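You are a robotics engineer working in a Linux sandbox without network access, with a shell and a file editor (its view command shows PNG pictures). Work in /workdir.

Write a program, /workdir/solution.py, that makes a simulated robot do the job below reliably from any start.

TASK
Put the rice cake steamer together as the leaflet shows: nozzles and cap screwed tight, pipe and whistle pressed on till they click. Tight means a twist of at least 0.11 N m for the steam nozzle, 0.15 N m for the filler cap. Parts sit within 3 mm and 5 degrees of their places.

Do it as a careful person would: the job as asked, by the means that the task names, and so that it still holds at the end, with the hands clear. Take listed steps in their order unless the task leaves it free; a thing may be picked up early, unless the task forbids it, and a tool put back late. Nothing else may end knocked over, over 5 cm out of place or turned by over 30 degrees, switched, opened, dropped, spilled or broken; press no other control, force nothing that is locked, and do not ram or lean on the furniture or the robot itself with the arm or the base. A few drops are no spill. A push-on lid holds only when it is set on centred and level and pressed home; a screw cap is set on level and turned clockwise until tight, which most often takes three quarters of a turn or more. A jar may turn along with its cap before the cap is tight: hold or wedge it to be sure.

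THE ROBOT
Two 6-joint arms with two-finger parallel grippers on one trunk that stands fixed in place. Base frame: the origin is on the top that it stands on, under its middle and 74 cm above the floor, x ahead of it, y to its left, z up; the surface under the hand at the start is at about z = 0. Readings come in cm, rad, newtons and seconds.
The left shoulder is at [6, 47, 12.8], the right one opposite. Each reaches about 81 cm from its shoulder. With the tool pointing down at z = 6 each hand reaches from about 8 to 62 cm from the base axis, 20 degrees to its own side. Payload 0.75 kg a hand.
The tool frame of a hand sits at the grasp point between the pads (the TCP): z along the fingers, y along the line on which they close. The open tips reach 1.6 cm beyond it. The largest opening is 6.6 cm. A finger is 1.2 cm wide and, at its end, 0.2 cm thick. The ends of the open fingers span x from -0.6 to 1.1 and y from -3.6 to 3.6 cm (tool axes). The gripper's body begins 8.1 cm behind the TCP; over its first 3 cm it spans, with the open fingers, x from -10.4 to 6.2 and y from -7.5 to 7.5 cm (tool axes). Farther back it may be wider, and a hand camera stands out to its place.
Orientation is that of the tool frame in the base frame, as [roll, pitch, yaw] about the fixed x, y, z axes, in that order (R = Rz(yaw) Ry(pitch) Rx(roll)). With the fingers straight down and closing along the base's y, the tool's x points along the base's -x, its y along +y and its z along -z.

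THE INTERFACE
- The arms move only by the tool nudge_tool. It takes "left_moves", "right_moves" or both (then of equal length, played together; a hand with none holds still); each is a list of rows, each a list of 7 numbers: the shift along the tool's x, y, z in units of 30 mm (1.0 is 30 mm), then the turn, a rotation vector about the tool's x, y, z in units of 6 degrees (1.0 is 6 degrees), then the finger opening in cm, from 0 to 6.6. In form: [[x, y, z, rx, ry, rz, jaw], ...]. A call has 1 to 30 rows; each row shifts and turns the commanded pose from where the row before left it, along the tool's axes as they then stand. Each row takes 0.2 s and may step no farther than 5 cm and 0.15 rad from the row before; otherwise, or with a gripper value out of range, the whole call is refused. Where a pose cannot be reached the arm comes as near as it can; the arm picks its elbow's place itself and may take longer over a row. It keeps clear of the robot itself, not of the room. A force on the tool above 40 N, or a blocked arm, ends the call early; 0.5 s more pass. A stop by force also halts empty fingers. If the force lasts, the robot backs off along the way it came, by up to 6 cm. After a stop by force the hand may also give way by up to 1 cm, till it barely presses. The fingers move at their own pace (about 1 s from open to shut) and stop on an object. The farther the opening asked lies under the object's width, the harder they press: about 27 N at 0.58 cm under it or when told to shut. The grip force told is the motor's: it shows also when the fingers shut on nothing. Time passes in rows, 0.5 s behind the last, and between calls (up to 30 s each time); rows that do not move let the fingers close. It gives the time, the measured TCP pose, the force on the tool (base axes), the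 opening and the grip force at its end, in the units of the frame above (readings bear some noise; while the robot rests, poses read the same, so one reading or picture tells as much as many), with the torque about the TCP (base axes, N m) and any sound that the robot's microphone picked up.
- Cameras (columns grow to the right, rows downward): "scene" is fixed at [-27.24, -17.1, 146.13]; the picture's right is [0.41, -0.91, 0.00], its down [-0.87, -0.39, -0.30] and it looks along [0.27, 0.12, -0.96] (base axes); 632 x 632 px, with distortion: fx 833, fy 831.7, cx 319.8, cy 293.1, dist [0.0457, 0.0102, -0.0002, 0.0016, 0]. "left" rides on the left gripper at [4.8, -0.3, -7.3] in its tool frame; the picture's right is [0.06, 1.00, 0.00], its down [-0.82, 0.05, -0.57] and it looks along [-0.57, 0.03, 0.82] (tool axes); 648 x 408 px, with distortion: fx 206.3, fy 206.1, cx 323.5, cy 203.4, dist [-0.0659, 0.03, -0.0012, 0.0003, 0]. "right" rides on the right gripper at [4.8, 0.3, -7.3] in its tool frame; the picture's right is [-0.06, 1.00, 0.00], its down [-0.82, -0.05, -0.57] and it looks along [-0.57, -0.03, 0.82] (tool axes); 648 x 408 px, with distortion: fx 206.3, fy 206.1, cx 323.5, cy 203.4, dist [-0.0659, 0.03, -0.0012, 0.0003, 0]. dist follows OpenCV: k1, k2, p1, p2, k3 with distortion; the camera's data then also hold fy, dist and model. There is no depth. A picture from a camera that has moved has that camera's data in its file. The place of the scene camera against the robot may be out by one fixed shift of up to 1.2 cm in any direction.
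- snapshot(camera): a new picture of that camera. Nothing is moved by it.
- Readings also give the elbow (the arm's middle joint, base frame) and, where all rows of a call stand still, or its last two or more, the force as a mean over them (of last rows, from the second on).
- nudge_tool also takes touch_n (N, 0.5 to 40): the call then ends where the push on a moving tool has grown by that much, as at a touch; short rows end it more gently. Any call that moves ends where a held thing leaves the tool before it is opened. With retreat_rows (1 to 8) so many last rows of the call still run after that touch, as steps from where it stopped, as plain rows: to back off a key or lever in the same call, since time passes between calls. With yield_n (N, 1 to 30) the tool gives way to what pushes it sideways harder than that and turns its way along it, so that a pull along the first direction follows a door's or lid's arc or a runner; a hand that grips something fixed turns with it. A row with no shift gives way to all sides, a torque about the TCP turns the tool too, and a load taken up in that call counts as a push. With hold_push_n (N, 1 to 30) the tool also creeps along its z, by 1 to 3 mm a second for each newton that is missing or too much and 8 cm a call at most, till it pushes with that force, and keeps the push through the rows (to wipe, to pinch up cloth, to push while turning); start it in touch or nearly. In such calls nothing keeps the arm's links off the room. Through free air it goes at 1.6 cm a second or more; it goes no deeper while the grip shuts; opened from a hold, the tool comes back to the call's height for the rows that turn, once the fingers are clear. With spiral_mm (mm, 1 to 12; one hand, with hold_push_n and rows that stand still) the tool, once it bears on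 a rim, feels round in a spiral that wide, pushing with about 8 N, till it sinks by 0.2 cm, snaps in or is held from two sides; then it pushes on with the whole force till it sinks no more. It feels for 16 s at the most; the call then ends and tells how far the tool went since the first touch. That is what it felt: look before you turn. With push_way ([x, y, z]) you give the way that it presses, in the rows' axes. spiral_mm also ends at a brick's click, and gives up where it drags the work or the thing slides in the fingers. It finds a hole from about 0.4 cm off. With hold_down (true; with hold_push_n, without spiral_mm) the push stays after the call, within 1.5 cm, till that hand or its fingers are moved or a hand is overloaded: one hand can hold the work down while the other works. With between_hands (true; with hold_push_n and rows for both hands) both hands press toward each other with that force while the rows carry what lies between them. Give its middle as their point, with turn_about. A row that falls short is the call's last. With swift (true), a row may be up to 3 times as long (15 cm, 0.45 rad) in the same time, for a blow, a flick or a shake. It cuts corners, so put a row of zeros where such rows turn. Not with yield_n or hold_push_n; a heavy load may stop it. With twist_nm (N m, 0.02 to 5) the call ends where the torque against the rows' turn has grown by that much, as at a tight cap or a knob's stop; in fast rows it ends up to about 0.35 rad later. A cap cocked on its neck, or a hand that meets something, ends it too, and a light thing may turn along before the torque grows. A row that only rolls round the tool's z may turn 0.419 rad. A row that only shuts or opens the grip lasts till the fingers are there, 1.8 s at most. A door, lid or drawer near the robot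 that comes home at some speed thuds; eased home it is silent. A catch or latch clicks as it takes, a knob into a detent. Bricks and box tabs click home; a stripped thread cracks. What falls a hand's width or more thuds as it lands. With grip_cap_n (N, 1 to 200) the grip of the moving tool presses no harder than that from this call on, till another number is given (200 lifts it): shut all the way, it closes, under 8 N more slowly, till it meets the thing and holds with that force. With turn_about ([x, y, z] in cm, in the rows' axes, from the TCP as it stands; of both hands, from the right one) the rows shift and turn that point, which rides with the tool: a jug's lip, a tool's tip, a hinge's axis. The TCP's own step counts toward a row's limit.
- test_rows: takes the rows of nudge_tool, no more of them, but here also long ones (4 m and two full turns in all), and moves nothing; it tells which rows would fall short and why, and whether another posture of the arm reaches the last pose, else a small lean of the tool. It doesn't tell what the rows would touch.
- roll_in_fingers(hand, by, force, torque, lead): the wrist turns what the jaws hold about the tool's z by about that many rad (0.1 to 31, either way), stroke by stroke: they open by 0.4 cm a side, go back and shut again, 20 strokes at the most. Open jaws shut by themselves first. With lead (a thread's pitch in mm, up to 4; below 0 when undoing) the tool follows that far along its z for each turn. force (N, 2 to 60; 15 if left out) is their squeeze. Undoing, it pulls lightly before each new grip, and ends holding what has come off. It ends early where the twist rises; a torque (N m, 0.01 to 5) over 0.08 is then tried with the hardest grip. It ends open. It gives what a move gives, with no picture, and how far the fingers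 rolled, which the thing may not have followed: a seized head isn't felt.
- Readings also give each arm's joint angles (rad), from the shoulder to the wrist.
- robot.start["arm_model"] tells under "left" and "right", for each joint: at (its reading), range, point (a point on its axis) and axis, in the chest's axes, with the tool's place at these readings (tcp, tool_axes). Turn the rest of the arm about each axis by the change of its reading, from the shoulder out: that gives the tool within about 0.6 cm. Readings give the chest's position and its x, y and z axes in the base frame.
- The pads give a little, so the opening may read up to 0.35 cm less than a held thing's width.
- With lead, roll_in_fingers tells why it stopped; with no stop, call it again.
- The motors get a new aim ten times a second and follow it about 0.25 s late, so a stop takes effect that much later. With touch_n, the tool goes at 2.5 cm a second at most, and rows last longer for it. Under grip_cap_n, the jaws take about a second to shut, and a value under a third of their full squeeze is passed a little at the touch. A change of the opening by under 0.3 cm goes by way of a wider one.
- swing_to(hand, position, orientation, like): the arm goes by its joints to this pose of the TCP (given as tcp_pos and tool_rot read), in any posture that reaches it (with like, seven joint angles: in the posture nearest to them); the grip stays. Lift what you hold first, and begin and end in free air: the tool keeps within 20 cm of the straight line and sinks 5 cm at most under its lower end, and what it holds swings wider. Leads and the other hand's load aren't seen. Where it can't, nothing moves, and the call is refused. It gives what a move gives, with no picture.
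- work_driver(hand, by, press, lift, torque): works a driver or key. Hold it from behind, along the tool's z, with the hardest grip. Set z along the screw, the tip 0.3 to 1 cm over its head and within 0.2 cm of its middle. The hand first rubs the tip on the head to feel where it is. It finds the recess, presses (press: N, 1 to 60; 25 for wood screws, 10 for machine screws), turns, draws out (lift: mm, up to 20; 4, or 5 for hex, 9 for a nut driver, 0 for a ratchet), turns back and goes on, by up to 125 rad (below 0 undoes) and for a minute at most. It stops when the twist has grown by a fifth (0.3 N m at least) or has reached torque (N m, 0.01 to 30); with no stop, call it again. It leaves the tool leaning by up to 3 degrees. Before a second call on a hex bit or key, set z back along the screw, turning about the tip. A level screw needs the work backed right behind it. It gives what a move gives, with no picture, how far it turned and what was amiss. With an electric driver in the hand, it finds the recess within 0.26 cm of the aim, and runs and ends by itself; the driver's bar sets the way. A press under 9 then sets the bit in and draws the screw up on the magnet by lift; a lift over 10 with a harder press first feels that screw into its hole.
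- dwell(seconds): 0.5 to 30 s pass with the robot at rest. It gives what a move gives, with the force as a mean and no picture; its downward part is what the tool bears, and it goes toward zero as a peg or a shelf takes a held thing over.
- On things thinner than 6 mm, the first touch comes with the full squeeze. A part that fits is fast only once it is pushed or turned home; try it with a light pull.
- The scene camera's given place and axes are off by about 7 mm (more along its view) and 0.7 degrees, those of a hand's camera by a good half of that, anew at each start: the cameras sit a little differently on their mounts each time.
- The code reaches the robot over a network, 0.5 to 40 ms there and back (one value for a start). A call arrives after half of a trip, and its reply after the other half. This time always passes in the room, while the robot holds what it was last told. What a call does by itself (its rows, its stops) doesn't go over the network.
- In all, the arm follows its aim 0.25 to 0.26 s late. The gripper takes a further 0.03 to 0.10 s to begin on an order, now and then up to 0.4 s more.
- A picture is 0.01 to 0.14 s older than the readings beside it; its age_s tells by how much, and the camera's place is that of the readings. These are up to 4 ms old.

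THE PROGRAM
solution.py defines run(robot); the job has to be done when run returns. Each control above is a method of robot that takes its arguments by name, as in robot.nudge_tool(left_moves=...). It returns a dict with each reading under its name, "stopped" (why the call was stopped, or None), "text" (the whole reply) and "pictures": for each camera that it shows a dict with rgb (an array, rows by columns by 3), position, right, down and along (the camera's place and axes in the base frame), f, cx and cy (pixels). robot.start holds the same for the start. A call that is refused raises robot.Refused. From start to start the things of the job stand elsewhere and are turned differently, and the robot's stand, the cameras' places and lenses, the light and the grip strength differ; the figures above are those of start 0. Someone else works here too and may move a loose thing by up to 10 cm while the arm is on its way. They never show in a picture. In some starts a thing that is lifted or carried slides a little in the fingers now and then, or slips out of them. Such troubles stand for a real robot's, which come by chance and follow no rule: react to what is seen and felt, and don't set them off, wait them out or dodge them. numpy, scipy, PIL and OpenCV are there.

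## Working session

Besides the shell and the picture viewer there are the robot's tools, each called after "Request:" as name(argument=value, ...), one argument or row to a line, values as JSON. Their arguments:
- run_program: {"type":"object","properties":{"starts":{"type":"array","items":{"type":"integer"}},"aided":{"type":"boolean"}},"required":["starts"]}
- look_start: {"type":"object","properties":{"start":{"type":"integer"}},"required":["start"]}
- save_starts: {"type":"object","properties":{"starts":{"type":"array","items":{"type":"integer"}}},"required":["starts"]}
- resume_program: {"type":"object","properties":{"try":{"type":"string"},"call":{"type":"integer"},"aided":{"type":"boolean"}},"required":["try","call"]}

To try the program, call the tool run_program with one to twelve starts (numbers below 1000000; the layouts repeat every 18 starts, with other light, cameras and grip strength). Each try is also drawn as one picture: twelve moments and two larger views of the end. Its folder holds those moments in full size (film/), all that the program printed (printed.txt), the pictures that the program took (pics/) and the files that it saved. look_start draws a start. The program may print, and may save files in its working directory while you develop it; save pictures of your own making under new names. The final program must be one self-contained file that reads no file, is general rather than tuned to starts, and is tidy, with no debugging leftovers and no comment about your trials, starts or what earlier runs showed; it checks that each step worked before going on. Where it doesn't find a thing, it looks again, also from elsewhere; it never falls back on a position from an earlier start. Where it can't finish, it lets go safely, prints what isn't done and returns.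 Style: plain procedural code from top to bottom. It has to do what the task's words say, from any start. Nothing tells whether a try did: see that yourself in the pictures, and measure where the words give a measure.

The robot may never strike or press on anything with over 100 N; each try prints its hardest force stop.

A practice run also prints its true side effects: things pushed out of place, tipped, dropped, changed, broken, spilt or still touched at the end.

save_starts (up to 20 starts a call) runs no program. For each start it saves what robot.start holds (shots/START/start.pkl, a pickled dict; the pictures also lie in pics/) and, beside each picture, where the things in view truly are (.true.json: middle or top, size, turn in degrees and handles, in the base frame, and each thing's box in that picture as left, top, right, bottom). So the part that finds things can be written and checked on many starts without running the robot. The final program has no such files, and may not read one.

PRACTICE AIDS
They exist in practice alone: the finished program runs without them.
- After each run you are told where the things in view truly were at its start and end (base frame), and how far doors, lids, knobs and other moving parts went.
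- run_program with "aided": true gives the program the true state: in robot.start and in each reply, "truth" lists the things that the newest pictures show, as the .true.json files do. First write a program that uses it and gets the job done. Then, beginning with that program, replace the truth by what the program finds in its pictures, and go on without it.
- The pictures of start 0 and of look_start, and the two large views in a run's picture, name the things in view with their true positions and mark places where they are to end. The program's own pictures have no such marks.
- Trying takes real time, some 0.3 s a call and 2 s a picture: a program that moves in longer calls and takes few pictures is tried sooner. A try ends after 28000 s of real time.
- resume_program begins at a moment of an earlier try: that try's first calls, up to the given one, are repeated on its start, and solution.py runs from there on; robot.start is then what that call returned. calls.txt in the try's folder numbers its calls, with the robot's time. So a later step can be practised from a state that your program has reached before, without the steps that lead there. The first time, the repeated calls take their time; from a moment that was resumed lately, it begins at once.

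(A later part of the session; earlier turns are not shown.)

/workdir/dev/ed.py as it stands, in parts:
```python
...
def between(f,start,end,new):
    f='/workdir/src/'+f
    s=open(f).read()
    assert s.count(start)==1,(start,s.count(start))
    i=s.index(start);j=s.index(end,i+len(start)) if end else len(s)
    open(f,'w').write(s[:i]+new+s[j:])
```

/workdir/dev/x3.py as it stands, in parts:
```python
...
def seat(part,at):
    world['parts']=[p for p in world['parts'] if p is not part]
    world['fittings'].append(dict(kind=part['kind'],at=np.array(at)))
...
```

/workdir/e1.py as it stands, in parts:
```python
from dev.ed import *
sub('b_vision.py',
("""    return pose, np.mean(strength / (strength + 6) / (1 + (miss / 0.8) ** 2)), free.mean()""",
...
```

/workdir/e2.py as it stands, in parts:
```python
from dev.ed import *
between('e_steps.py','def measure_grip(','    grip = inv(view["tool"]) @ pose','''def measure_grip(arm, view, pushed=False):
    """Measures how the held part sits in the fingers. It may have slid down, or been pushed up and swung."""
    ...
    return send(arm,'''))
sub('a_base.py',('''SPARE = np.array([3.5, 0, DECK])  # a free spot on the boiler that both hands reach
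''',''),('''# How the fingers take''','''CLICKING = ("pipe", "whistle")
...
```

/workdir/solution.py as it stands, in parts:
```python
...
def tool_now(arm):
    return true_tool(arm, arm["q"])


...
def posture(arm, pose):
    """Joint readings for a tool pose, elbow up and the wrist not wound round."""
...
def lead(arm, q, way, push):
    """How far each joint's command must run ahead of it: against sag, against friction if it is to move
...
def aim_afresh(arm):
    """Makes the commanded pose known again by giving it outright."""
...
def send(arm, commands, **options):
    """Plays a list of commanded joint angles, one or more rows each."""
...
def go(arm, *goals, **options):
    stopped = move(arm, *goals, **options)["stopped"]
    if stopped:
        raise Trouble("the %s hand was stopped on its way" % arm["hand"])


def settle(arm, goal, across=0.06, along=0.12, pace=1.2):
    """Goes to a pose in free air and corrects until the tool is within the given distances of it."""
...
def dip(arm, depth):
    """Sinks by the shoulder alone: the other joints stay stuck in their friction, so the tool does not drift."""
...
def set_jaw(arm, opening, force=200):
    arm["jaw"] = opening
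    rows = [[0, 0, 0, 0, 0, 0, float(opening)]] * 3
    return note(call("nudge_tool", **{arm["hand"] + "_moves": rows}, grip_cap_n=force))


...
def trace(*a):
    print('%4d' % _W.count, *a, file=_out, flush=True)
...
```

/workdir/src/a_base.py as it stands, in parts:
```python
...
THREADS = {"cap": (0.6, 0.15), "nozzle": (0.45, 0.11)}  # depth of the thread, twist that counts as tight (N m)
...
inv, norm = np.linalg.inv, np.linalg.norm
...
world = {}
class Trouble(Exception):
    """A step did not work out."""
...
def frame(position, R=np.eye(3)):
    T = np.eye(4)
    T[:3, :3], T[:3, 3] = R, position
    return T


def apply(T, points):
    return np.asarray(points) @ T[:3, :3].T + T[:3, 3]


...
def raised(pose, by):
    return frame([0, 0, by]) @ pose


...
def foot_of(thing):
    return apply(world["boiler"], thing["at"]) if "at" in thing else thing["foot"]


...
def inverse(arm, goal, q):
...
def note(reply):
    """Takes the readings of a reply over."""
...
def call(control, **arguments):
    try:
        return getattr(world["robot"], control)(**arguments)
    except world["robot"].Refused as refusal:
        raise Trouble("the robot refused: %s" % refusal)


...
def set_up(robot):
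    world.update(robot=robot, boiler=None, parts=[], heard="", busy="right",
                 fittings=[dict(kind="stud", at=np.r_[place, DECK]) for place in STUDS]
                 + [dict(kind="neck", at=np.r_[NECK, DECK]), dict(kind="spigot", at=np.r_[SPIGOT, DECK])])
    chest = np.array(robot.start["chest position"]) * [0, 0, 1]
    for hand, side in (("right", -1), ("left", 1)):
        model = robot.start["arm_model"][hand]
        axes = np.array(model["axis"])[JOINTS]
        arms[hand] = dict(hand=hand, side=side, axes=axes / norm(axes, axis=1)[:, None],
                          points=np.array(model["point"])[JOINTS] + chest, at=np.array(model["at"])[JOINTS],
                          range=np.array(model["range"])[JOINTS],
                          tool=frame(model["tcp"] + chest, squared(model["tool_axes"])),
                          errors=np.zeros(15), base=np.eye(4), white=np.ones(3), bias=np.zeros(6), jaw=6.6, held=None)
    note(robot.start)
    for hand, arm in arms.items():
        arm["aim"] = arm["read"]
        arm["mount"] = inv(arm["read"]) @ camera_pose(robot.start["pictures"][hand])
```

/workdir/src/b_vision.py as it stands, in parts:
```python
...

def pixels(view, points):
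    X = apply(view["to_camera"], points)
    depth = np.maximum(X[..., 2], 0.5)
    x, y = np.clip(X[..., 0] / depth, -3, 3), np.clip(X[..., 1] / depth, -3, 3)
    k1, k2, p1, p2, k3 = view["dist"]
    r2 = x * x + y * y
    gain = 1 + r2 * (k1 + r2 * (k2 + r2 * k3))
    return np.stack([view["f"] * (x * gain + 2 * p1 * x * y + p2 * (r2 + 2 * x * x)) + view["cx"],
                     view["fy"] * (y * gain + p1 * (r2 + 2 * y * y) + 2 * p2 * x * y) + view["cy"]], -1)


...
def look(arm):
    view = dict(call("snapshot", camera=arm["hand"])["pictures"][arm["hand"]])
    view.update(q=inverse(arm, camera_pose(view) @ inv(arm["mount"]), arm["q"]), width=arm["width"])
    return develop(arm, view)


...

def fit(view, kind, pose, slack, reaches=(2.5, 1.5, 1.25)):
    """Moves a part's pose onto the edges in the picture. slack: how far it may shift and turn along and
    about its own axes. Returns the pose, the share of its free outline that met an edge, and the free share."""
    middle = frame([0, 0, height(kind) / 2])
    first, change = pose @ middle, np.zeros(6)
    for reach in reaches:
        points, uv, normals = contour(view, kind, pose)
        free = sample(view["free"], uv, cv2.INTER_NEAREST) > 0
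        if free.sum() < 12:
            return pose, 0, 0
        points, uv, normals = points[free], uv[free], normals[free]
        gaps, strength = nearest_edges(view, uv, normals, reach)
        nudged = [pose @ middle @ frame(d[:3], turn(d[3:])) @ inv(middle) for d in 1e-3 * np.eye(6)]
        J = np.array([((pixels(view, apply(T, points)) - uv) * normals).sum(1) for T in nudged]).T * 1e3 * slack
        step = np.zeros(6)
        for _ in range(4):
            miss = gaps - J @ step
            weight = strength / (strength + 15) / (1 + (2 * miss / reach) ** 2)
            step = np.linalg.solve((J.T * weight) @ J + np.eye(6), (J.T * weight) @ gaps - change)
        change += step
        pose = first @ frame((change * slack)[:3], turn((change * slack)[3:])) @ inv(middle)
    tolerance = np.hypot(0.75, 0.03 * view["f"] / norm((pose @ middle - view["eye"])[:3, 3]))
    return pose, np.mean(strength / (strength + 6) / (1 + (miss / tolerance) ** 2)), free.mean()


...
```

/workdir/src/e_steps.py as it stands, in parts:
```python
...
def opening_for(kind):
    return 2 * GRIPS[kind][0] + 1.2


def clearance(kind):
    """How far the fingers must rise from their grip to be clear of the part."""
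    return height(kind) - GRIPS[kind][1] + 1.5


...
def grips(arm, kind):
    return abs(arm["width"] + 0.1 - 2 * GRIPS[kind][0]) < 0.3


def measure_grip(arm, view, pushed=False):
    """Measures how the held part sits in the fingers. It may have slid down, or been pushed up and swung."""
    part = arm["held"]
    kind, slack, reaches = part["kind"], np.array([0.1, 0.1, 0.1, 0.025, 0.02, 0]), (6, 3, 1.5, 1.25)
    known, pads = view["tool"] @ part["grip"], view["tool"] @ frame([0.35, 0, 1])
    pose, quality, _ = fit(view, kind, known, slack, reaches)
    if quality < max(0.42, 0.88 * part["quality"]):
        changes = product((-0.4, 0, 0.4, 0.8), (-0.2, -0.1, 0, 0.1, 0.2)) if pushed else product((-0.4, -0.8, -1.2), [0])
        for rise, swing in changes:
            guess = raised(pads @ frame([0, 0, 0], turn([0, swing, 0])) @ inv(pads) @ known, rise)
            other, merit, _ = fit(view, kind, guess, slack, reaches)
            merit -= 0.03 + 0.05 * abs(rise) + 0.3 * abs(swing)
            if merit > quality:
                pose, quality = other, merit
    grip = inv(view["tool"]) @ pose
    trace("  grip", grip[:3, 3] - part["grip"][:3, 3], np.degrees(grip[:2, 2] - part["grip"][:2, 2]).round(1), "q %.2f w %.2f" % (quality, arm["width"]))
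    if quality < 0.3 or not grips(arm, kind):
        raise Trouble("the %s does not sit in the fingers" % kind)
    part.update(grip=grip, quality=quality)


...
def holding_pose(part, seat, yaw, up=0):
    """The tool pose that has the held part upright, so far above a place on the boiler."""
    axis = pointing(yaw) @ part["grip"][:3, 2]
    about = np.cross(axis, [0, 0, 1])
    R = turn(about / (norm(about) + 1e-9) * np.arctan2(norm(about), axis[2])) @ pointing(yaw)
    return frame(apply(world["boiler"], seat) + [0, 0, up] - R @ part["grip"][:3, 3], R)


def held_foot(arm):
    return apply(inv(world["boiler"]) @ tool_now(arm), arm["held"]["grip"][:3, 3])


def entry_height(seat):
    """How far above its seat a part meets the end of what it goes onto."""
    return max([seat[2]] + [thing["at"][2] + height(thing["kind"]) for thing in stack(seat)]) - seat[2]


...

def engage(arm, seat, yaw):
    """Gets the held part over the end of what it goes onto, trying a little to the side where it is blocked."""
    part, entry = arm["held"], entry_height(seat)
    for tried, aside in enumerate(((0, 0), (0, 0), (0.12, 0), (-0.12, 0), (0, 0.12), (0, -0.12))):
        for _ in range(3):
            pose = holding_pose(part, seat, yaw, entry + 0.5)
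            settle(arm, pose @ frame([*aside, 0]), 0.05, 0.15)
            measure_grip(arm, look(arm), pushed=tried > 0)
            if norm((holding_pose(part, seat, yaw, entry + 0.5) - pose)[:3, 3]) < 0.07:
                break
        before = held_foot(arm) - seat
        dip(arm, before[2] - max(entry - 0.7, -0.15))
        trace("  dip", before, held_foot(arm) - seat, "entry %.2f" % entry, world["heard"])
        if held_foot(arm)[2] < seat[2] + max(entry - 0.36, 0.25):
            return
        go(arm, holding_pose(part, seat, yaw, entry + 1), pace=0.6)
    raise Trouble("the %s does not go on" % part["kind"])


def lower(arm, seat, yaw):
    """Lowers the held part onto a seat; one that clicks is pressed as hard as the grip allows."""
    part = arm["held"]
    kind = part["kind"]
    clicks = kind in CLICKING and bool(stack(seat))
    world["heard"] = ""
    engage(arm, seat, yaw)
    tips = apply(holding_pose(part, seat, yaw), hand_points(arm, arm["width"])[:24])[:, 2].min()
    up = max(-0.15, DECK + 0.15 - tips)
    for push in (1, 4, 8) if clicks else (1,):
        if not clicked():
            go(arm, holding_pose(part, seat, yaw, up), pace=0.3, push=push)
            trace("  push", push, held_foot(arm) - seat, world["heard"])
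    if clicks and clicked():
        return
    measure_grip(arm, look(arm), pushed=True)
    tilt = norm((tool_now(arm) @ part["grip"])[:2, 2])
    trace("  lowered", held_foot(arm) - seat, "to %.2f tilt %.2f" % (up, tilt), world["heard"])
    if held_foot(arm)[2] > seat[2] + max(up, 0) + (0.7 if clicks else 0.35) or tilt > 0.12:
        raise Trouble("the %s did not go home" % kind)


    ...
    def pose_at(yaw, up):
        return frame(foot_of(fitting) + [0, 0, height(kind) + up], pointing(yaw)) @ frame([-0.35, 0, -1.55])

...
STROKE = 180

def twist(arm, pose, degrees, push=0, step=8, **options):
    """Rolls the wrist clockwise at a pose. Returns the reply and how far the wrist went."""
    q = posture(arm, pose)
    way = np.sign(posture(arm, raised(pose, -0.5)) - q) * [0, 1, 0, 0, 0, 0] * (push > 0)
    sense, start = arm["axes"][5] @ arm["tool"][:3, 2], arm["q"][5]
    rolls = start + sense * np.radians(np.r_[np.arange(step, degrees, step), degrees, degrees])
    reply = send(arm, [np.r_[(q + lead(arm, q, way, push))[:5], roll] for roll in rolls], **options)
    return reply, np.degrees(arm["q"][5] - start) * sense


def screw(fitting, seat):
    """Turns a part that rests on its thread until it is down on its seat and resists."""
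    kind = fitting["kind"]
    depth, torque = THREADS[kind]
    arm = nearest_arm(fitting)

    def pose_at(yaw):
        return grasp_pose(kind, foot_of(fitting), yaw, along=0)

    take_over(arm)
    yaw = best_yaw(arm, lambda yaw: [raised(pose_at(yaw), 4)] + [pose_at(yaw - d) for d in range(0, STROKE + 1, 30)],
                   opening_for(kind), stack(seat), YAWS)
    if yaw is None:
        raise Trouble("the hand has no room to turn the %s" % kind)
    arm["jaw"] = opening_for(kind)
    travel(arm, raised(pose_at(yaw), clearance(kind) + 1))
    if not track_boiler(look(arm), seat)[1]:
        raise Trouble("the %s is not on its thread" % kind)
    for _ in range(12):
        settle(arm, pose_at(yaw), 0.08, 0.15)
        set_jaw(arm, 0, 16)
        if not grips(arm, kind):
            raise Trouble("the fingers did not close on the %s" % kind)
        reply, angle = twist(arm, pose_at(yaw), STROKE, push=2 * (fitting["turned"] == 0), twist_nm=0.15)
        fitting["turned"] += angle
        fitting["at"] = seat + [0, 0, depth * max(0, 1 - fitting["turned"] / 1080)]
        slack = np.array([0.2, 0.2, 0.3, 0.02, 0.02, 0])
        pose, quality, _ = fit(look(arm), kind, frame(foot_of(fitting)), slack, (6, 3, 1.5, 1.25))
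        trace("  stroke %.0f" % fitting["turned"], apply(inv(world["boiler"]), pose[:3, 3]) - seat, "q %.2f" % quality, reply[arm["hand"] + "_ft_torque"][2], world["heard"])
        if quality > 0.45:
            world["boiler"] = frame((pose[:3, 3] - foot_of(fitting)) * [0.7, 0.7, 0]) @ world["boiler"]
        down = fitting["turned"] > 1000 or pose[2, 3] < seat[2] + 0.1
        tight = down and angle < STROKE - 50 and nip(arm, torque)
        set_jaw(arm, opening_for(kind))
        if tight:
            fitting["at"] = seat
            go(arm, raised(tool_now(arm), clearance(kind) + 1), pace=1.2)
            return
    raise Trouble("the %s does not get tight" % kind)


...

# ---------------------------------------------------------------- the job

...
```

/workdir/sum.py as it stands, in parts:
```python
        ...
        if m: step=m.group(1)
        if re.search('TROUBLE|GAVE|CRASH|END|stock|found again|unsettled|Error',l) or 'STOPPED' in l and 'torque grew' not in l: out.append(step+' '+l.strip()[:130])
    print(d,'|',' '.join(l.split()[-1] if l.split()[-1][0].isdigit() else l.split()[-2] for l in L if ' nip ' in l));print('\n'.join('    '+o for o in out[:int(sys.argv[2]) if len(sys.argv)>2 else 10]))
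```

Request:
run_program(
  starts=[0,1,7,8,12],
)

```text
start 0: the program ran to its end; ended at 239 s after 141 calls; force stops 0; side effects: putu whistle is still touched; picture: runs/031_start0/film.png
truly, at the start (base frame, cm): boiler middle [18.2, -1.2, 5.1], turned -88.0 degrees; bamboo mould middle [25.2, 30.8, 4.3], turned 83.0 degrees; mould lid middle [24.2, 22.9, 2.4], turned 83.0 degrees; bamboo mould middle [17.9, 31.7, 4.3], turned 83.0 degrees; mould lid middle [16.9, 23.8, 2.4], turned 83.0 degrees; bamboo mould middle [10.5, 32.6, 4.3], turned 83.0 degrees; mould lid middle [9.5, 24.7, 2.4], turned 83.0 degrees; bamboo mould middle [3.2, 33.5, 4.3], turned 83.0 degrees; mould lid middle [2.2, 25.6, 2.4], turned 83.0 degrees; sealing ring middle [4.8, -33.0, 1.9], turned 86.0 degrees; steam nozzle middle [27.5, -26.6, 2.1], turned 86.0 degrees; steam nozzle middle [20.2, -26.1, 2.1], turned 86.0 degrees; steam nozzle middle [12.8, -25.6, 2.1], turned 86.0 degrees; steam nozzle middle [5.4, -25.0, 2.1], turned 86.0 degrees; filler cap middle [12.2, -33.5, 1.8], turned 86.0 degrees; whistle pipe middle [27.0, -34.6, 4.1], turned 86.0 degrees
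truly, at the end (base frame, cm): boiler middle [18.2, -1.2, 5.1], turned -88.0 degrees; bamboo mould middle [25.2, 30.8, 4.3], turned 83.0 degrees; mould lid middle [24.2, 22.9, 2.4], turned 83.0 degrees; bamboo mould middle [17.9, 31.7, 4.3], turned 83.0 degrees; mould lid middle [16.9, 23.8, 2.4], turned 83.0 degrees; bamboo mould middle [10.5, 32.6, 4.3], turned 83.0 degrees; mould lid middle [9.5, 24.7, 2.4], turned 83.0 degrees; bamboo mould middle [3.2, 33.5, 4.3], turned 83.0 degrees; mould lid middle [2.2, 25.6, 2.4], turned 83.0 degrees; sealing ring middle [4.8, -33.0, 1.9], turned 86.0 degrees; steam nozzle middle [27.5, -26.7, 2.1], turned 86.0 degrees; steam nozzle middle [20.1, -26.1, 2.1], turned 86.0 degrees; steam nozzle middle [12.8, -25.6, 2.1], turned 86.0 degrees; steam nozzle middle [5.4, -25.0, 2.1], turned 86.0 degrees; filler cap middle [12.2, -33.5, 1.8], turned 86.0 degrees; whistle pipe middle [22.4, -7.6, 11.7], turned 103.0 degrees

start 1: the program ran to its end; ended at 254 s after 154 calls; force stops 0; side effects: putu whistle is still touched; picture: runs/031_start1/film.png
truly, at the start (base frame, cm): boiler middle [18.5, 2.5, 5.1], turned -94.0 degrees; bamboo mould middle [26.9, 36.5, 4.3], turned 93.0 degrees; mould lid middle [27.3, 28.5, 2.4], turned 93.0 degrees; bamboo mould middle [19.5, 36.1, 4.3], turned 93.0 degrees; mould lid middle [19.9, 28.1, 2.4], turned 93.0 degrees; bamboo mould middle [12.1, 35.6, 4.3], turned 93.0 degrees; mould lid middle [12.6, 27.7, 2.4], turned 93.0 degrees; bamboo mould middle [5.6, 33.2, 4.3], turned 76.0 degrees; mould lid middle [5.2, 27.2, 2.4], turned 93.0 degrees; sealing ring middle [6.0, -29.6, 1.9], turned 94.0 degrees; steam nozzle middle [27.6, -20.1, 2.1],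 turned 94.0 degrees; steam nozzle middle [20.2, -20.6, 2.1], turned 94.0 degrees; steam nozzle middle [12.8, -21.1, 2.1], turned 94.0 degrees; steam nozzle middle [5.4, -21.6, 2.1], turned 94.0 degrees; filler cap middle [13.4, -29.1, 1.8], turned 94.0 degrees; whistle pipe middle [28.1, -28.1, 4.1], turned 94.0 degrees
truly, at the end (base frame, cm): boiler middle [18.6, 2.4, 5.1], turned -94.0 degrees; bamboo mould middle [26.9, 36.5, 4.3], turned 93.0 degrees; mould lid middle [27.3, 28.5, 2.4], turned 93.0 degrees; bamboo mould middle [19.5, 36.1, 4.3], turned 93.0 degrees; mould lid middle [19.9, 28.1, 2.4], turned 93.0 degrees; bamboo mould middle [12.1, 35.6, 4.3], turned 93.0 degrees; mould lid middle [12.6, 27.7, 2.4], turned 93.0 degrees; bamboo mould middle [5.6, 33.2, 4.3], turned 76.0 degrees; mould lid middle [5.2, 27.2, 2.4], turned 93.0 degrees; sealing ring middle [6.0, -29.6, 1.9], turned 94.0 degrees; steam nozzle middle [27.6, -20.1, 2.1], turned 94.0 degrees; steam nozzle middle [20.2, -20.6, 2.1], turned 94.0 degrees; steam nozzle middle [12.8, -21.1, 2.1], turned 94.0 degrees; steam nozzle middle [5.4, -21.6, 2.1], turned 94.0 degrees; filler cap middle [13.4, -29.1, 1.8], turned 94.0 degrees; whistle pipe middle [22.1, -4.4, 11.7], turned 12.0 degrees

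start 7: the program ran to its end; ended at 253 s after 152 calls; force stops 0; side effects: putu whistle is still touched; picture: runs/031_start7/film.png
truly, at the start (base frame, cm): boiler middle [14.7, 3.6, 5.1], turned -87.0 degrees; bamboo mould middle [28.2, 34.3, 4.3], turned 89.0 degrees; mould lid middle [28.1, 26.3, 2.4], turned 89.0 degrees; bamboo mould middle [20.8, 34.4, 4.3], turned 89.0 degrees; mould lid middle [20.7, 26.4, 2.4], turned 89.0 degrees; bamboo mould middle [13.4, 34.6, 4.3], turned 89.0 degrees; mould lid middle [13.3, 26.6, 2.4], turned 89.0 degrees; bamboo mould middle [6.5, 34.0, 4.3], turned 81.0 degrees; mould lid middle [5.9, 26.7, 2.4], turned 89.0 degrees; sealing ring middle [6.2, -28.5, 1.9], turned 93.0 degrees; steam nozzle middle [27.9, -19.2, 2.1], turned 93.0 degrees; steam nozzle middle [20.5, -19.6, 2.1], turned 93.0 degrees; steam nozzle middle [13.2, -20.1, 2.1], turned 93.0 degrees; steam nozzle middle [5.8, -20.5, 2.1], turned 93.0 degrees; filler cap middle [13.6, -28.0, 1.8], turned 93.0 degrees; whistle pipe middle [28.4, -27.2, 4.1], turned 93.0 degrees
truly, at the end (base frame, cm): boiler middle [14.7, 3.6, 5.1], turned -87.0 degrees; bamboo mould middle [28.2, 34.3, 4.3], turned 89.0 degrees; mould lid middle [28.1, 26.3, 2.4], turned 89.0 degrees; bamboo mould middle [20.8, 34.4, 4.3], turned 89.0 degrees; mould lid middle [20.7, 26.4, 2.4], turned 89.0 degrees; bamboo mould middle [13.4, 34.6, 4.3], turned 89.0 degrees; mould lid middle [13.3, 26.6, 2.4], turned 89.0 degrees; bamboo mould middle [6.5, 34.0, 4.3], turned 81.0 degrees; mould lid middle [5.9, 26.7, 2.4], turned 89.0 degrees; sealing ring middle [6.2, -28.5, 1.9], turned 93.0 degrees; steam nozzle middle [27.9, -19.2, 2.1], turned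 93.0 degrees; steam nozzle middle [20.5, -19.7, 2.1], turned 93.0 degrees; steam nozzle middle [13.1, -20.1, 2.1], turned 93.0 degrees; steam nozzle middle [5.7, -20.5, 2.1], turned 93.0 degrees; filler cap middle [13.6, -28.1, 1.8], turned 93.0 degrees; whistle pipe middle [19.1, -2.7, 11.7], turned 13.0 degrees

start 8: the program ran to its end; ended at 251 s after 153 calls; force stops 0; side effects: putu whistle is still touched; picture: runs/031_start8/film.png
truly, at the start (base frame, cm): boiler middle [14.1, 2.0, 5.1], turned -88.0 degrees; bamboo mould middle [24.4, 32.8, 4.3], turned 89.0 degrees; mould lid middle [24.3, 24.8, 2.4], turned 89.0 degrees; bamboo mould middle [17.0, 32.9, 4.3], turned 89.0 degrees; mould lid middle [16.9, 24.9, 2.4], turned 89.0 degrees; bamboo mould middle [9.6, 33.0, 4.3], turned 89.0 degrees; mould lid middle [9.5, 25.0, 2.4], turned 89.0 degrees; bamboo mould middle [2.2, 33.1, 4.3], turned 89.0 degrees; mould lid middle [2.1, 25.1, 2.4], turned 89.0 degrees; sealing ring middle [5.4, -29.4, 1.9], turned 88.0 degrees; steam nozzle middle [27.9, -22.3, 2.1], turned 88.0 degrees; steam nozzle middle [20.5, -22.0, 2.1], turned 88.0 degrees; steam nozzle middle [13.1, -21.7, 2.1], turned 88.0 degrees; steam nozzle middle [5.8, -21.4, 2.1], turned 88.0 degrees; filler cap middle [12.8, -29.7, 1.8], turned 88.0 degrees; whistle pipe middle [27.6, -30.3, 4.1], turned 88.0 degrees
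truly, at the end (base frame, cm): boiler middle [14.1, 2.0, 5.1], turned -88.0 degrees; bamboo mould middle [24.4, 32.8, 4.3], turned 89.0 degrees; mould lid middle [24.3, 24.8, 2.4], turned 89.0 degrees; bamboo mould middle [17.0, 32.9, 4.3], turned 89.0 degrees; mould lid middle [16.9, 24.9, 2.4], turned 89.0 degrees; bamboo mould middle [9.6, 33.0, 4.3], turned 89.0 degrees; mould lid middle [9.5, 25.0, 2.4], turned 89.0 degrees; bamboo mould middle [2.2, 33.1, 4.3], turned 89.0 degrees; mould lid middle [2.1, 25.1, 2.4], turned 89.0 degrees; sealing ring middle [5.4, -29.4, 1.9], turned 87.0 degrees; steam nozzle middle [27.9, -22.4, 2.1], turned 87.0 degrees; steam nozzle middle [20.5, -22.0, 2.1], turned 87.0 degrees; steam nozzle middle [13.1, -21.7, 2.1], turned 87.0 degrees; steam nozzle middle [5.7, -21.4, 2.1], turned 87.0 degrees; filler cap middle [12.8, -29.7, 1.8], turned 87.0 degrees; whistle pipe middle [18.4, -4.5, 11.7], turned 116.0 degrees

start 12: the program ran to its end; ended at 241 s after 136 calls; force stops 0; side effects: putu whistle is still touched; picture: runs/031_start12/film.png
truly, at the start (base frame, cm): boiler middle [17.5, -3.3, 5.1], turned -91.0 degrees; bamboo mould middle [24.3, 31.2, 4.3], turned 86.0 degrees; mould lid middle [23.7, 23.2, 2.4], turned 86.0 degrees; bamboo mould middle [16.9, 31.7, 4.3], turned 86.0 degrees; mould lid middle [16.4, 23.7, 2.4], turned 86.0 degrees; bamboo mould middle [9.5, 32.2, 4.3], turned 86.0 degrees; mould lid middle [9.0, 24.2, 2.4], turned 86.0 degrees; bamboo mould middle [2.1, 32.6, 4.3], turned 86.0 degrees; mould lid middle [1.6, 24.7, 2.4], turned 86.0 degrees; sealing ring middle [4.1, -34.1, 1.9], turned 92.0 degrees; steam nozzle middle [26.0, -25.5, 2.1], turned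 92.0 degrees; steam nozzle middle [18.6, -25.7, 2.1], turned 92.0 degrees; steam nozzle middle [11.2, -25.9, 2.1], turned 92.0 degrees; steam nozzle middle [3.8, -26.1, 2.1], turned 92.0 degrees; filler cap middle [11.5, -33.9, 1.8], turned 92.0 degrees; whistle pipe middle [26.2, -33.5, 4.1], turned 92.0 degrees
truly, at the end (base frame, cm): boiler middle [17.5, -3.3, 5.1], turned -91.0 degrees; bamboo mould middle [24.3, 31.2, 4.3], turned 86.0 degrees; mould lid middle [23.7, 23.2, 2.4], turned 86.0 degrees; bamboo mould middle [16.9, 31.7, 4.3], turned 86.0 degrees; mould lid middle [16.4, 23.7, 2.4], turned 86.0 degrees; bamboo mould middle [9.5, 32.2, 4.3], turned 86.0 degrees; mould lid middle [9.0, 24.2, 2.4], turned 86.0 degrees; bamboo mould middle [2.1, 32.6, 4.3], turned 86.0 degrees; mould lid middle [1.6, 24.7, 2.4], turned 86.0 degrees; sealing ring middle [4.0, -34.1, 1.9], turned 92.0 degrees; steam nozzle middle [26.0, -25.5, 2.1], turned 91.0 degrees; steam nozzle middle [18.6, -25.7, 2.1], turned 91.0 degrees; steam nozzle middle [11.2, -25.9, 2.1], turned 91.0 degrees; steam nozzle middle [3.8, -26.1, 2.1], turned 91.0 degrees; filler cap middle [11.4, -33.9, 1.8], turned 91.0 degrees; whistle pipe middle [21.4, -10.0, 11.7], turned 109.0 degrees
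```

```bash
cd /workdir; for d in runs/031_*; do echo $d; grep -E "map|spiral|dip|push|TROUBLE|CRASH|END" $d/trace.txt | sed 's/  */ /g' | cut -c1-250; done
```

```text
runs/031_start0
 42 dip [ 0.05 -0.03 1.73] [-0.01 -0.04 0.55] entry 1.30 
 43 push 1 [-0.04 -0. 0.03] snap
 66 map [-0.05 -0.04 1.33] [-0.06 -0.02 1. ] -- snap
 70 map [ 0.1 -0. 1.5] [ 0.12 -0.01 1. ] -- snap
 73 map [-0.13 0.02 1.65] [-0.17 -0. 1. ] -- snap
 78 map [0.09 0.04 1.55] [0.02 0.09 0.69] IN snap
 81 map [ 0.01 -0.11 1.48] [-0. -0.14 0.99] -- snap
 85 map [ 0.11 -0.01 1.5 ] [0.06 0. 0.72] IN snap
 90 map [-0.02 0.08 1.51] [-0.11 0.08 1. ] -- snap
 94 map [ 0.06 -0.03 1.5 ] [ 0.02 -0.01 0.66] IN snap
 97 map [-0.06 -0.06 1.46] [-0.08 -0.13 0.98] -- snap
 101 map [0.24 0.04 1.54] [0.15 0.04 1.02] -- snap
 105 map [-0.2 -0.08 1.5 ] [-0.13 -0.06 0.99] -- snap
 108 map [0.04 0. 1.67] [-0.01 0.03 0.31] IN snap
 114 spiral [0.15 0.01 1.36] [ 0.14 -0.01 1.01] [0.03 0.02 0.02] 174.0 stopped in row 3 (right hand): it sank and bears again, or is held from two sides; the commanded pose is now the measured one snapsnap
 121 spiral [0.02 0.15 1.55] [-0.06 0.16 1. ] [ 0.11 0.01 -0.07] 194.2 stopped in row 3 (right hand): it sank and bears again, or is held from two sides; the commanded pose is now the measured one snapsnappopsnap
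 129 spiral [-0.19 -0.08 1.53] [-0.21 -0.1 0.96] [-0.03 -0.04 0.06] 210.1 stopped in row 3 (right hand): it sank and bears again, or is held from two sides; the commanded pose is now the measured one snapsnappopsnappop
 136 spiral [ 0.3 -0.3 1.5] [ 0.26 -0.31 1.09] [ 0.38 -0.56 0.75] 234.7 chest axes: [[1.0, 0.0, 0.0], [0.0, 1.0, 0.0], [0.0, 0.0, 1.0]] snapsnappopsnappop
 141 END real 372 cpu 19
runs/031_start1
 60 dip [ 0.06 -0.03 1.71] [-0.02 -0.06 0.53] entry 1.30 
 61 push 1 [0.04 0.03 0.08] 
 62 push 4 [-0.01 0.02 -0.04] snap
 83 map [-0.04 0.06 1.29] [-0.01 0.04 0.67] IN snap
 86 map [ 0.07 -0.03 1.51] [ 0.08 -0.02 0.96] -- snap
 93 map [-0.09 0.01 1.6 ] [-0.19 0.03 0.95] -- snap
 96 map [0.01 0.05 1.44] [-0.09 0.04 0.68] IN snap
 99 map [-0.02 -0.08 1.45] [-0.05 -0.08 0.96] -- snap
 102 map [0.09 0.01 1.48] [-0.06 -0.02 0.62] IN snap
 105 map [-0.06 0.04 1.61] [-0.11 0. 0.96] -- snap
 109 map [ 0.1 -0.15 1.52] [ 0.09 -0.09 0.95] -- snap
 112 map [-0.09 -0.06 1.43] [-0.09 -0.09 0.96] -- snap
 116 map [ 0.23 -0.07 1.59] [0.14 0.01 0.96] -- snap
 119 map [-0.19 -0.01 1.4 ] [-0.24 0.02 0.95] -- snap
 123 map [-0.03 -0.01 1.54] [-0.06 -0.04 0.61] IN snap
 129 spiral [ 0.24 -0.04 1.42] [ 0.18 -0.07 0.94] [-0.03 0.02 -0.04] 194.8 stopped in row 3 (right hand): it sank and bears again, or is held from two sides; the commanded pose is now the measured one snapsnap
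 136 spiral [-0.07 0.19 1.43] [-0.1 0.27 0.92] [ 0.12 -0.87 0.91] 216.7 chest axes: [[1.0, 0.0, 0.0001], [0.0, 1.0, 0.0], [-0.0001, 0.0, 1.0]] snapsnappop
 142 spiral [-0.15 -0.12 1.64] [-0.22 -0.12 0.93] [-0.09 0.02 -0.05] 228.0 stopped in row 3 (right hand): it sank and bears again, or is held from two sides; the commanded pose is now the measured one snapsnappopsnap
 150 spiral [ 0.12 -0.34 1.5 ] [ 0.07 -0.3 0.93] [-0.05 0.01 -0.06] 250.0 stopped in row 3 (right hand): it sank and bears again, or is held from two sides; the commanded pose is now the measured one snapsnappopsnappopsnap
 154 END real 425 cpu 22
runs/031_start12
 43 dip [-0.03 0.01 1.77] [-0.02 -0.03 0.71] entry 1.30 
 44 push 1 [ 0.03 -0. 0.01] 
 45 push 4 [ 0.04 0.03 -0.1 ] snap
 65 map [-0.06 -0. 1.34] [-0.1 0.01 1.05] -- snap
 68 map [0.07 0.05 1.56] [0.01 0.04 0.59] IN snap
 71 map [-0.11 -0.02 1.53] [-0.15 -0.02 1.03] -- snap
 75 map [-0.01 0.03 1.5 ] [-0.06 0.06 0.49] IN snap
 78 map [ 0.02 -0.08 1.63] [-0.06 -0.07 0.44] IN snap
 82 map [ 0.09 -0.01 1.56] [0.06 0.02 0.56] IN snap
 85 map [-0.03 0.13 1.64] [-0.1 0.13 1.02] -- snap
 89 map [ 0.07 -0.12 1.41] [ 0.02 -0.08 0.55] IN snap
 92 map [-0.06 -0.01 1.63] [-0.1 -0.01 0.58] IN snap
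 95 map [0.16 0.04 1.4 ] [0.14 0.08 1.03] -- snap
 99 map [-0.15 -0.04 1.58] [-0.22 -0. 1.01] -- snap
 104 map [-0. -0.1 1.45] [-0.06 -0.01 0.34] IN snap
 110 spiral [ 0.28 -0.02 1.48] [0.24 0.04 1.07] [ 0.04 -0.01 0.07] 175.8 stopped in row 3 (right hand): it sank and bears again, or is held from two sides; the commanded pose is now the measured one snapsnap
 117 spiral [0.01 0.18 1.51] [-0.05 0.21 1.03] [ 0.02 -0. 0. ] 192.0 stopped in row 3 (right hand): it sank and bears again, or is held from two sides; the commanded pose is now the measured one snapsnappopsnap
 123 spiral [-0.22 -0.21 1.55] [-0.29 -0.17 1.02] [-0.1 -0.07 0.03] 211.7 stopped in row 3 (right hand): it sank and bears again, or is held from two sides; the commanded pose is now the measured one snapsnappopsnappop
 131 spiral [ 0.24 -0.23 1.58] [ 0.21 -0.21 1.15] [-0.28 -0.15 0.9 ] 236.7 stopped in row 3 (right hand): it sank and bears again, or is held from two sides; the commanded pose is now the measured one snapsnappopsnappop
 136 END real 408 cpu 20
runs/031_start7
 47 dip [ 0.09 -0.1 1.82] [ 0. -0.06 0.66] entry 1.30 
 48 push 1 [-0.02 0.04 0.1 ] 
 49 push 4 [-0.02 -0.01 0.04] snap
 71 map [0. 0.04 1.37] [0.02 0.02 0.39] IN snap
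 74 map [0.14 0.03 1.43] [0.11 0.01 1.05] -- snap
 79 map [-0.08 -0.1 1.44] [-0.09 -0.01 1.06] -- snap
 82 map [-0.02 0.06 1.56] [-0.06 0.07 1.05] -- snap
 86 map [ 0.05 -0.08 1.57] [ 0.02 -0.06 0.51] IN snap
 91 map [0.1 0.14 1.46] [-0.01 0.12 1.07] -- snap
 96 map [-0.01 0.05 1.68] [-0.18 0.08 1.07] -- snap
 100 map [ 0.01 -0.07 1.57] [-0.01 -0.04 0.43] IN snap
 105 map [-0.08 -0.03 1.46] [-0.12 -0.03 1.05] -- snap
 110 map [0.17 0.01 1.39] [0.22 0.03 1.06] -- snap
 115 map [-0.14 0.09 1.66] [-0.22 0.08 1.06] -- snap
 119 map [-0.03 0.05 1.56] [-0.04 0.05 1.05] -- snap
 126 spiral [0.21 0.05 1.44] [0.18 0.1 1.05] [ 0. -0.04 0.07] 192.8 stopped in row 3 (right hand): it sank and bears again, or is held from two sides; the commanded pose is now the measured one snapsnap
 132 spiral [0.02 0.24 1.3 ] [0.04 0.31 1.06] [0.75 1.04 1.01] 215.6 chest axes: [[1.0, 0.0, 0.0], [0.0, 1.0, 0.0], [0.0, 0.0, 1.0]] snapsnappop
 140 spiral [-0.18 -0.11 1.61] [-0.2 -0.14 1.02] [-0.05 -0.03 0.04] 230.5 stopped in row 3 (right hand): it sank and bears again, or is held from two sides; the commanded pose is now the measured one snapsnappopsnap
 147 spiral [ 0.14 -0.22 1.48] [ 0.18 -0.21 1.1 ] [-0.11 -0.03 0.21] 248.8 stopped in row 3 (right hand): it sank and bears again, or is held from two sides; the commanded pose is now the measured one snapsnappopsnappop
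 152 END real 423 cpu 20
runs/031_start8
 48 dip [-0.04 -0.04 1.7 ] [-0.07 -0.07 0.75] entry 1.30 
 49 push 1 [-0.08 0. 0.02] 
 50 push 4 [-0.01 -0.01 -0.09] snap
 70 map [0.04 0.04 1.32] [0.08 0.06 0.96] -- snap
 73 map [0.08 0.03 1.46] [0.07 0.01 0.94] -- snap
 78 map [-0.09 -0.02 1.46] [-0.08 0.02 0.78] IN snap
 83 map [0.06 0.15 1.77] [-0.16 0.22 0.96] -- snap
 87 map [ 0.05 -0.13 1.42] [ 0.02 -0.06 0.95] -- snap
 91 map [0.02 0.02 1.35] [ 0.1 -0.01 0.97] -- snap
 96 map [-0.05 0.12 1.76] [-0.2 0.16 0.98] -- snap
 101 map [ 0.03 -0.08 1.5 ] [ 0.01 -0.1 0.97] -- snap
 107 map [-0.13 -0.09 1.47] [-0.11 -0.08 0.97] -- snap
 111 map [0.2 0. 1.27] [ 0.18 -0.06 0.97] -- snap
 115 map [-0.14 -0.02 1.71] [-0.24 -0.06 0.97] -- snap
 118 map [-0.03 0.01 1.52] [-0.09 0.05 0.67] IN snap
 125 spiral [0.1 0.06 1.57] [ 0.1 -0.04 0.97] [-0.05 0.03 -0.03] 187.9 stopped in row 3 (right hand): it sank and bears again, or is held from two sides; the commanded pose is now the measured one snapsnap
 131 spiral [0.03 0.16 1.59] [0.06 0.21 0.97] [-0.14 -0.04 -0.05] 204.8 stopped in row 3 (right hand): it sank and bears again, or is held from two sides; the commanded pose is now the measured one snapsnappop
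 139 spiral [-0.06 -0.16 1.68] [-0.12 -0.14 0.98] [ 0. -0. -0.06] 220.8 stopped in row 3 (right hand): it sank and bears again, or is held from two sides; the commanded pose is now the measured one snapsnappopsnap
 147 spiral [ 0.14 -0.36 1.4 ] [ 0.14 -0.33 0.89] [-0.07 -0.01 -0.12] 245.2 stopped in row 3 (right hand): it sank and bears again, or is held from two sides; the commanded pose is now the measured one snapsnappopsnappopsnap
 153 END real 417 cpu 20
```

```bash
cd /workdir
cat > e3.py <<'E'
from dev.ed import *
between('e_steps.py','def engage(','def lower(','''def engage(arm, seat, yaw):
    """Gets the held part over the end of what it goes onto; where it bears on a rim, it feels round for the way."""
    part, entry = arm["held"], entry_height(seat)

    def entered():
        return held_foot(arm)[2] < seat[2] + max(entry - 0.36, 0.25)

    for tried in range(3):
        for _ in range(3):
            pose = holding_pose(part, seat, yaw, entry + 0.45)
            settle(arm, pose, 0.06, 0.15)
            measure_grip(arm, look(arm), pushed=tried > 0)
            if norm((holding_pose(part, seat, yaw, entry + 0.45) - pose)[:3, 3]) < 0.07:
                break
        before = held_foot(arm) - seat
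        dip(arm, before[2] - max(entry - 0.7, -0.15))
        trace("  dip", before, held_foot(arm) - seat, "entry %.2f" % entry, world["heard"])
        if not entered():
            down = (-tool_now(arm)[2, :3]).tolist()
            note(call("nudge_tool", **{arm["hand"] + "_moves": [[0] * 7] * 3}, hold_push_n=3, spiral_mm=3, push_way=down))
            aim_afresh(arm)
            trace("  spiral", held_foot(arm) - seat, world["heard"])
        if entered():
            return
        go(arm, holding_pose(part, seat, yaw, entry + 1), pace=0.6)
    raise Trouble("the %s does not go on" % part["kind"])


''')
between('e_steps.py','    for _ in range(12):\n        settle(arm, pose_at(yaw), 0.08','# ---------------------------------------------------------------- the job','''    seated = False
    for _ in range(16):
        settle(arm, pose_at(yaw), 0.08, 0.15)
        set_jaw(arm, 0, 25 if seated else 18)
        if not grips(arm, kind):
            raise Trouble("the fingers did not close on the %s" % kind)
        tight = seated and nip(arm, torque)
        seated = not seated and stroke(arm, pose_at(yaw), fitting, seat)
        set_jaw(arm, opening_for(kind))
        if tight:
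            fitting["at"] = seat
            go(arm, raised(tool_now(arm), clearance(kind) + 1), pace=1.2)
            return
    raise Trouble("the %s does not get tight" % kind)


''')
between('e_steps.py','def twist(','def screw(','''def stroke(arm, pose, fitting, seat):
    """Turns a gripped part clockwise by up to a stroke. Returns whether it has come down onto its seat."""
    kind, start, q = fitting["kind"], arm["q"][5], posture(arm, pose)
    first = fitting["turned"] == 0
    way = np.sign(posture(arm, raised(pose, -0.5)) - q) * [0, 1, 0, 0, 0, 0] * first
    rolls = start + arm["clockwise"] * np.radians(np.r_[np.arange(9, STROKE, 9), STROKE, STROKE])
    reply = send(arm, [np.r_[(q + lead(arm, q, way, 2 * first))[:5], roll] for roll in rolls], twist_nm=0.1)
    fitting["turned"] += np.degrees(arm["q"][5] - start) * arm["clockwise"]
    fitting["at"] = seat + [0, 0, THREADS[kind][0] * max(0, 1 - fitting["turned"] / 1080)]
    seen, quality, _ = fit(look(arm), kind, frame(foot_of(fitting)), np.array([0.2, 0.2, 0.3, 0.02, 0.02, 0]), WIDE)
    trace("  stroke %.0f" % fitting["turned"], apply(inv(world["boiler"]), seen[:3, 3]) - seat, "q %.2f" % quality, reply[arm["hand"] + "_ft_torque"][2], world["heard"])
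    if quality > 0.45:
        world["boiler"] = frame((seen[:3, 3] - foot_of(fitting)) * [0.7, 0.7, 0]) @ world["boiler"]
    return bool(reply["stopped"] and seen[2, 3] < seat[2] + 0.2) or fitting["turned"] > 1150


def nip(arm, torque):
    """Turns a gripped part on by small steps. Returns whether its twist has risen well over the given one."""
    command, start = inverse(arm, arm["aim"], arm["q"]), tool_now(arm)
    for _ in range(25):
        command[5] += arm["clockwise"] * np.radians(2)
        twist = send(arm, [command] * 2)[arm["hand"] + "_ft_torque"][2]
        if norm((tool_now(arm) - start)[:3, 3]) > 0.3:
            break
        if twist > torque + 0.17:  # the wrist's own friction shows in the reading
            trace("  nip", _, twist, world["heard"])
            return True
    trace("  nip FAILED", _, twist, (tool_now(arm) - start)[:3, 3])
    return False


''')
sub('e_steps.py',('''    depth, torque = THREADS[kind]
''',''),('nip(arm, torque)\n        seated','nip(arm, THREADS[kind][1])\n        seated'),
('''    kind, slack, reaches = part["kind"], np.array([0.1, 0.1, 0.1, 0.025, 0.02, 0]), (6, 3, 1.5, 1.25)''','''    kind, slack = part["kind"], np.array([0.1, 0.1, 0.1, 0.025, 0.02, 0])'''),
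('fit(view, kind, known, slack, reaches)','fit(view, kind, known, slack, WIDE)'),('fit(view, kind, guess, slack, reaches)','fit(view, kind, guess, slack, WIDE)'))
sub('b_vision.py',('def pixels(','NARROW, WIDE = (2.5, 1.5, 1.25), (6, 3, 1.5, 1.25)  # how far to look for edges, round by round (pixels)\n\n\ndef pixels('),('reaches=(2.5, 1.5, 1.25)','reaches=NARROW'))
sub('a_base.py',('''        arm["aim"] = arm["read"]
''','''        arm["aim"], arm["clockwise"] = arm["read"], np.sign(arm["axes"][5] @ arm["tool"][:3, 2])
'''))
E
python3 e3.py; python3 build.py -; sed -i 's/l.split()\[-1\] if l.split()\[-1\]\[0\].isdigit() else l.split()\[-2\] for l in L if . nip . in l/"\/".join(l.split()[2:4]) for l in L if " nip " in l/; s/unsettled|Error/unsettled|Error|spiral|press/' sum.py; cat sum.py | tail -3; python3 -m pyflakes solution.py 2>/dev/null | head
```

```text
        if m: step=m.group(1)
        if re.search('TROUBLE|GAVE|CRASH|END|stock|found again|unsettled|Error|spiral|press',l) or 'STOPPED' in l and 'torque grew' not in l: out.append(step+' '+l.strip()[:130])
    print(d,'|',' '.join("/".join(l.split()[2:4]) for l in L if " nip " in l));print('\n'.join('    '+o for o in out[:int(sys.argv[2]) if len(sys.argv)>2 else 10]))
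```

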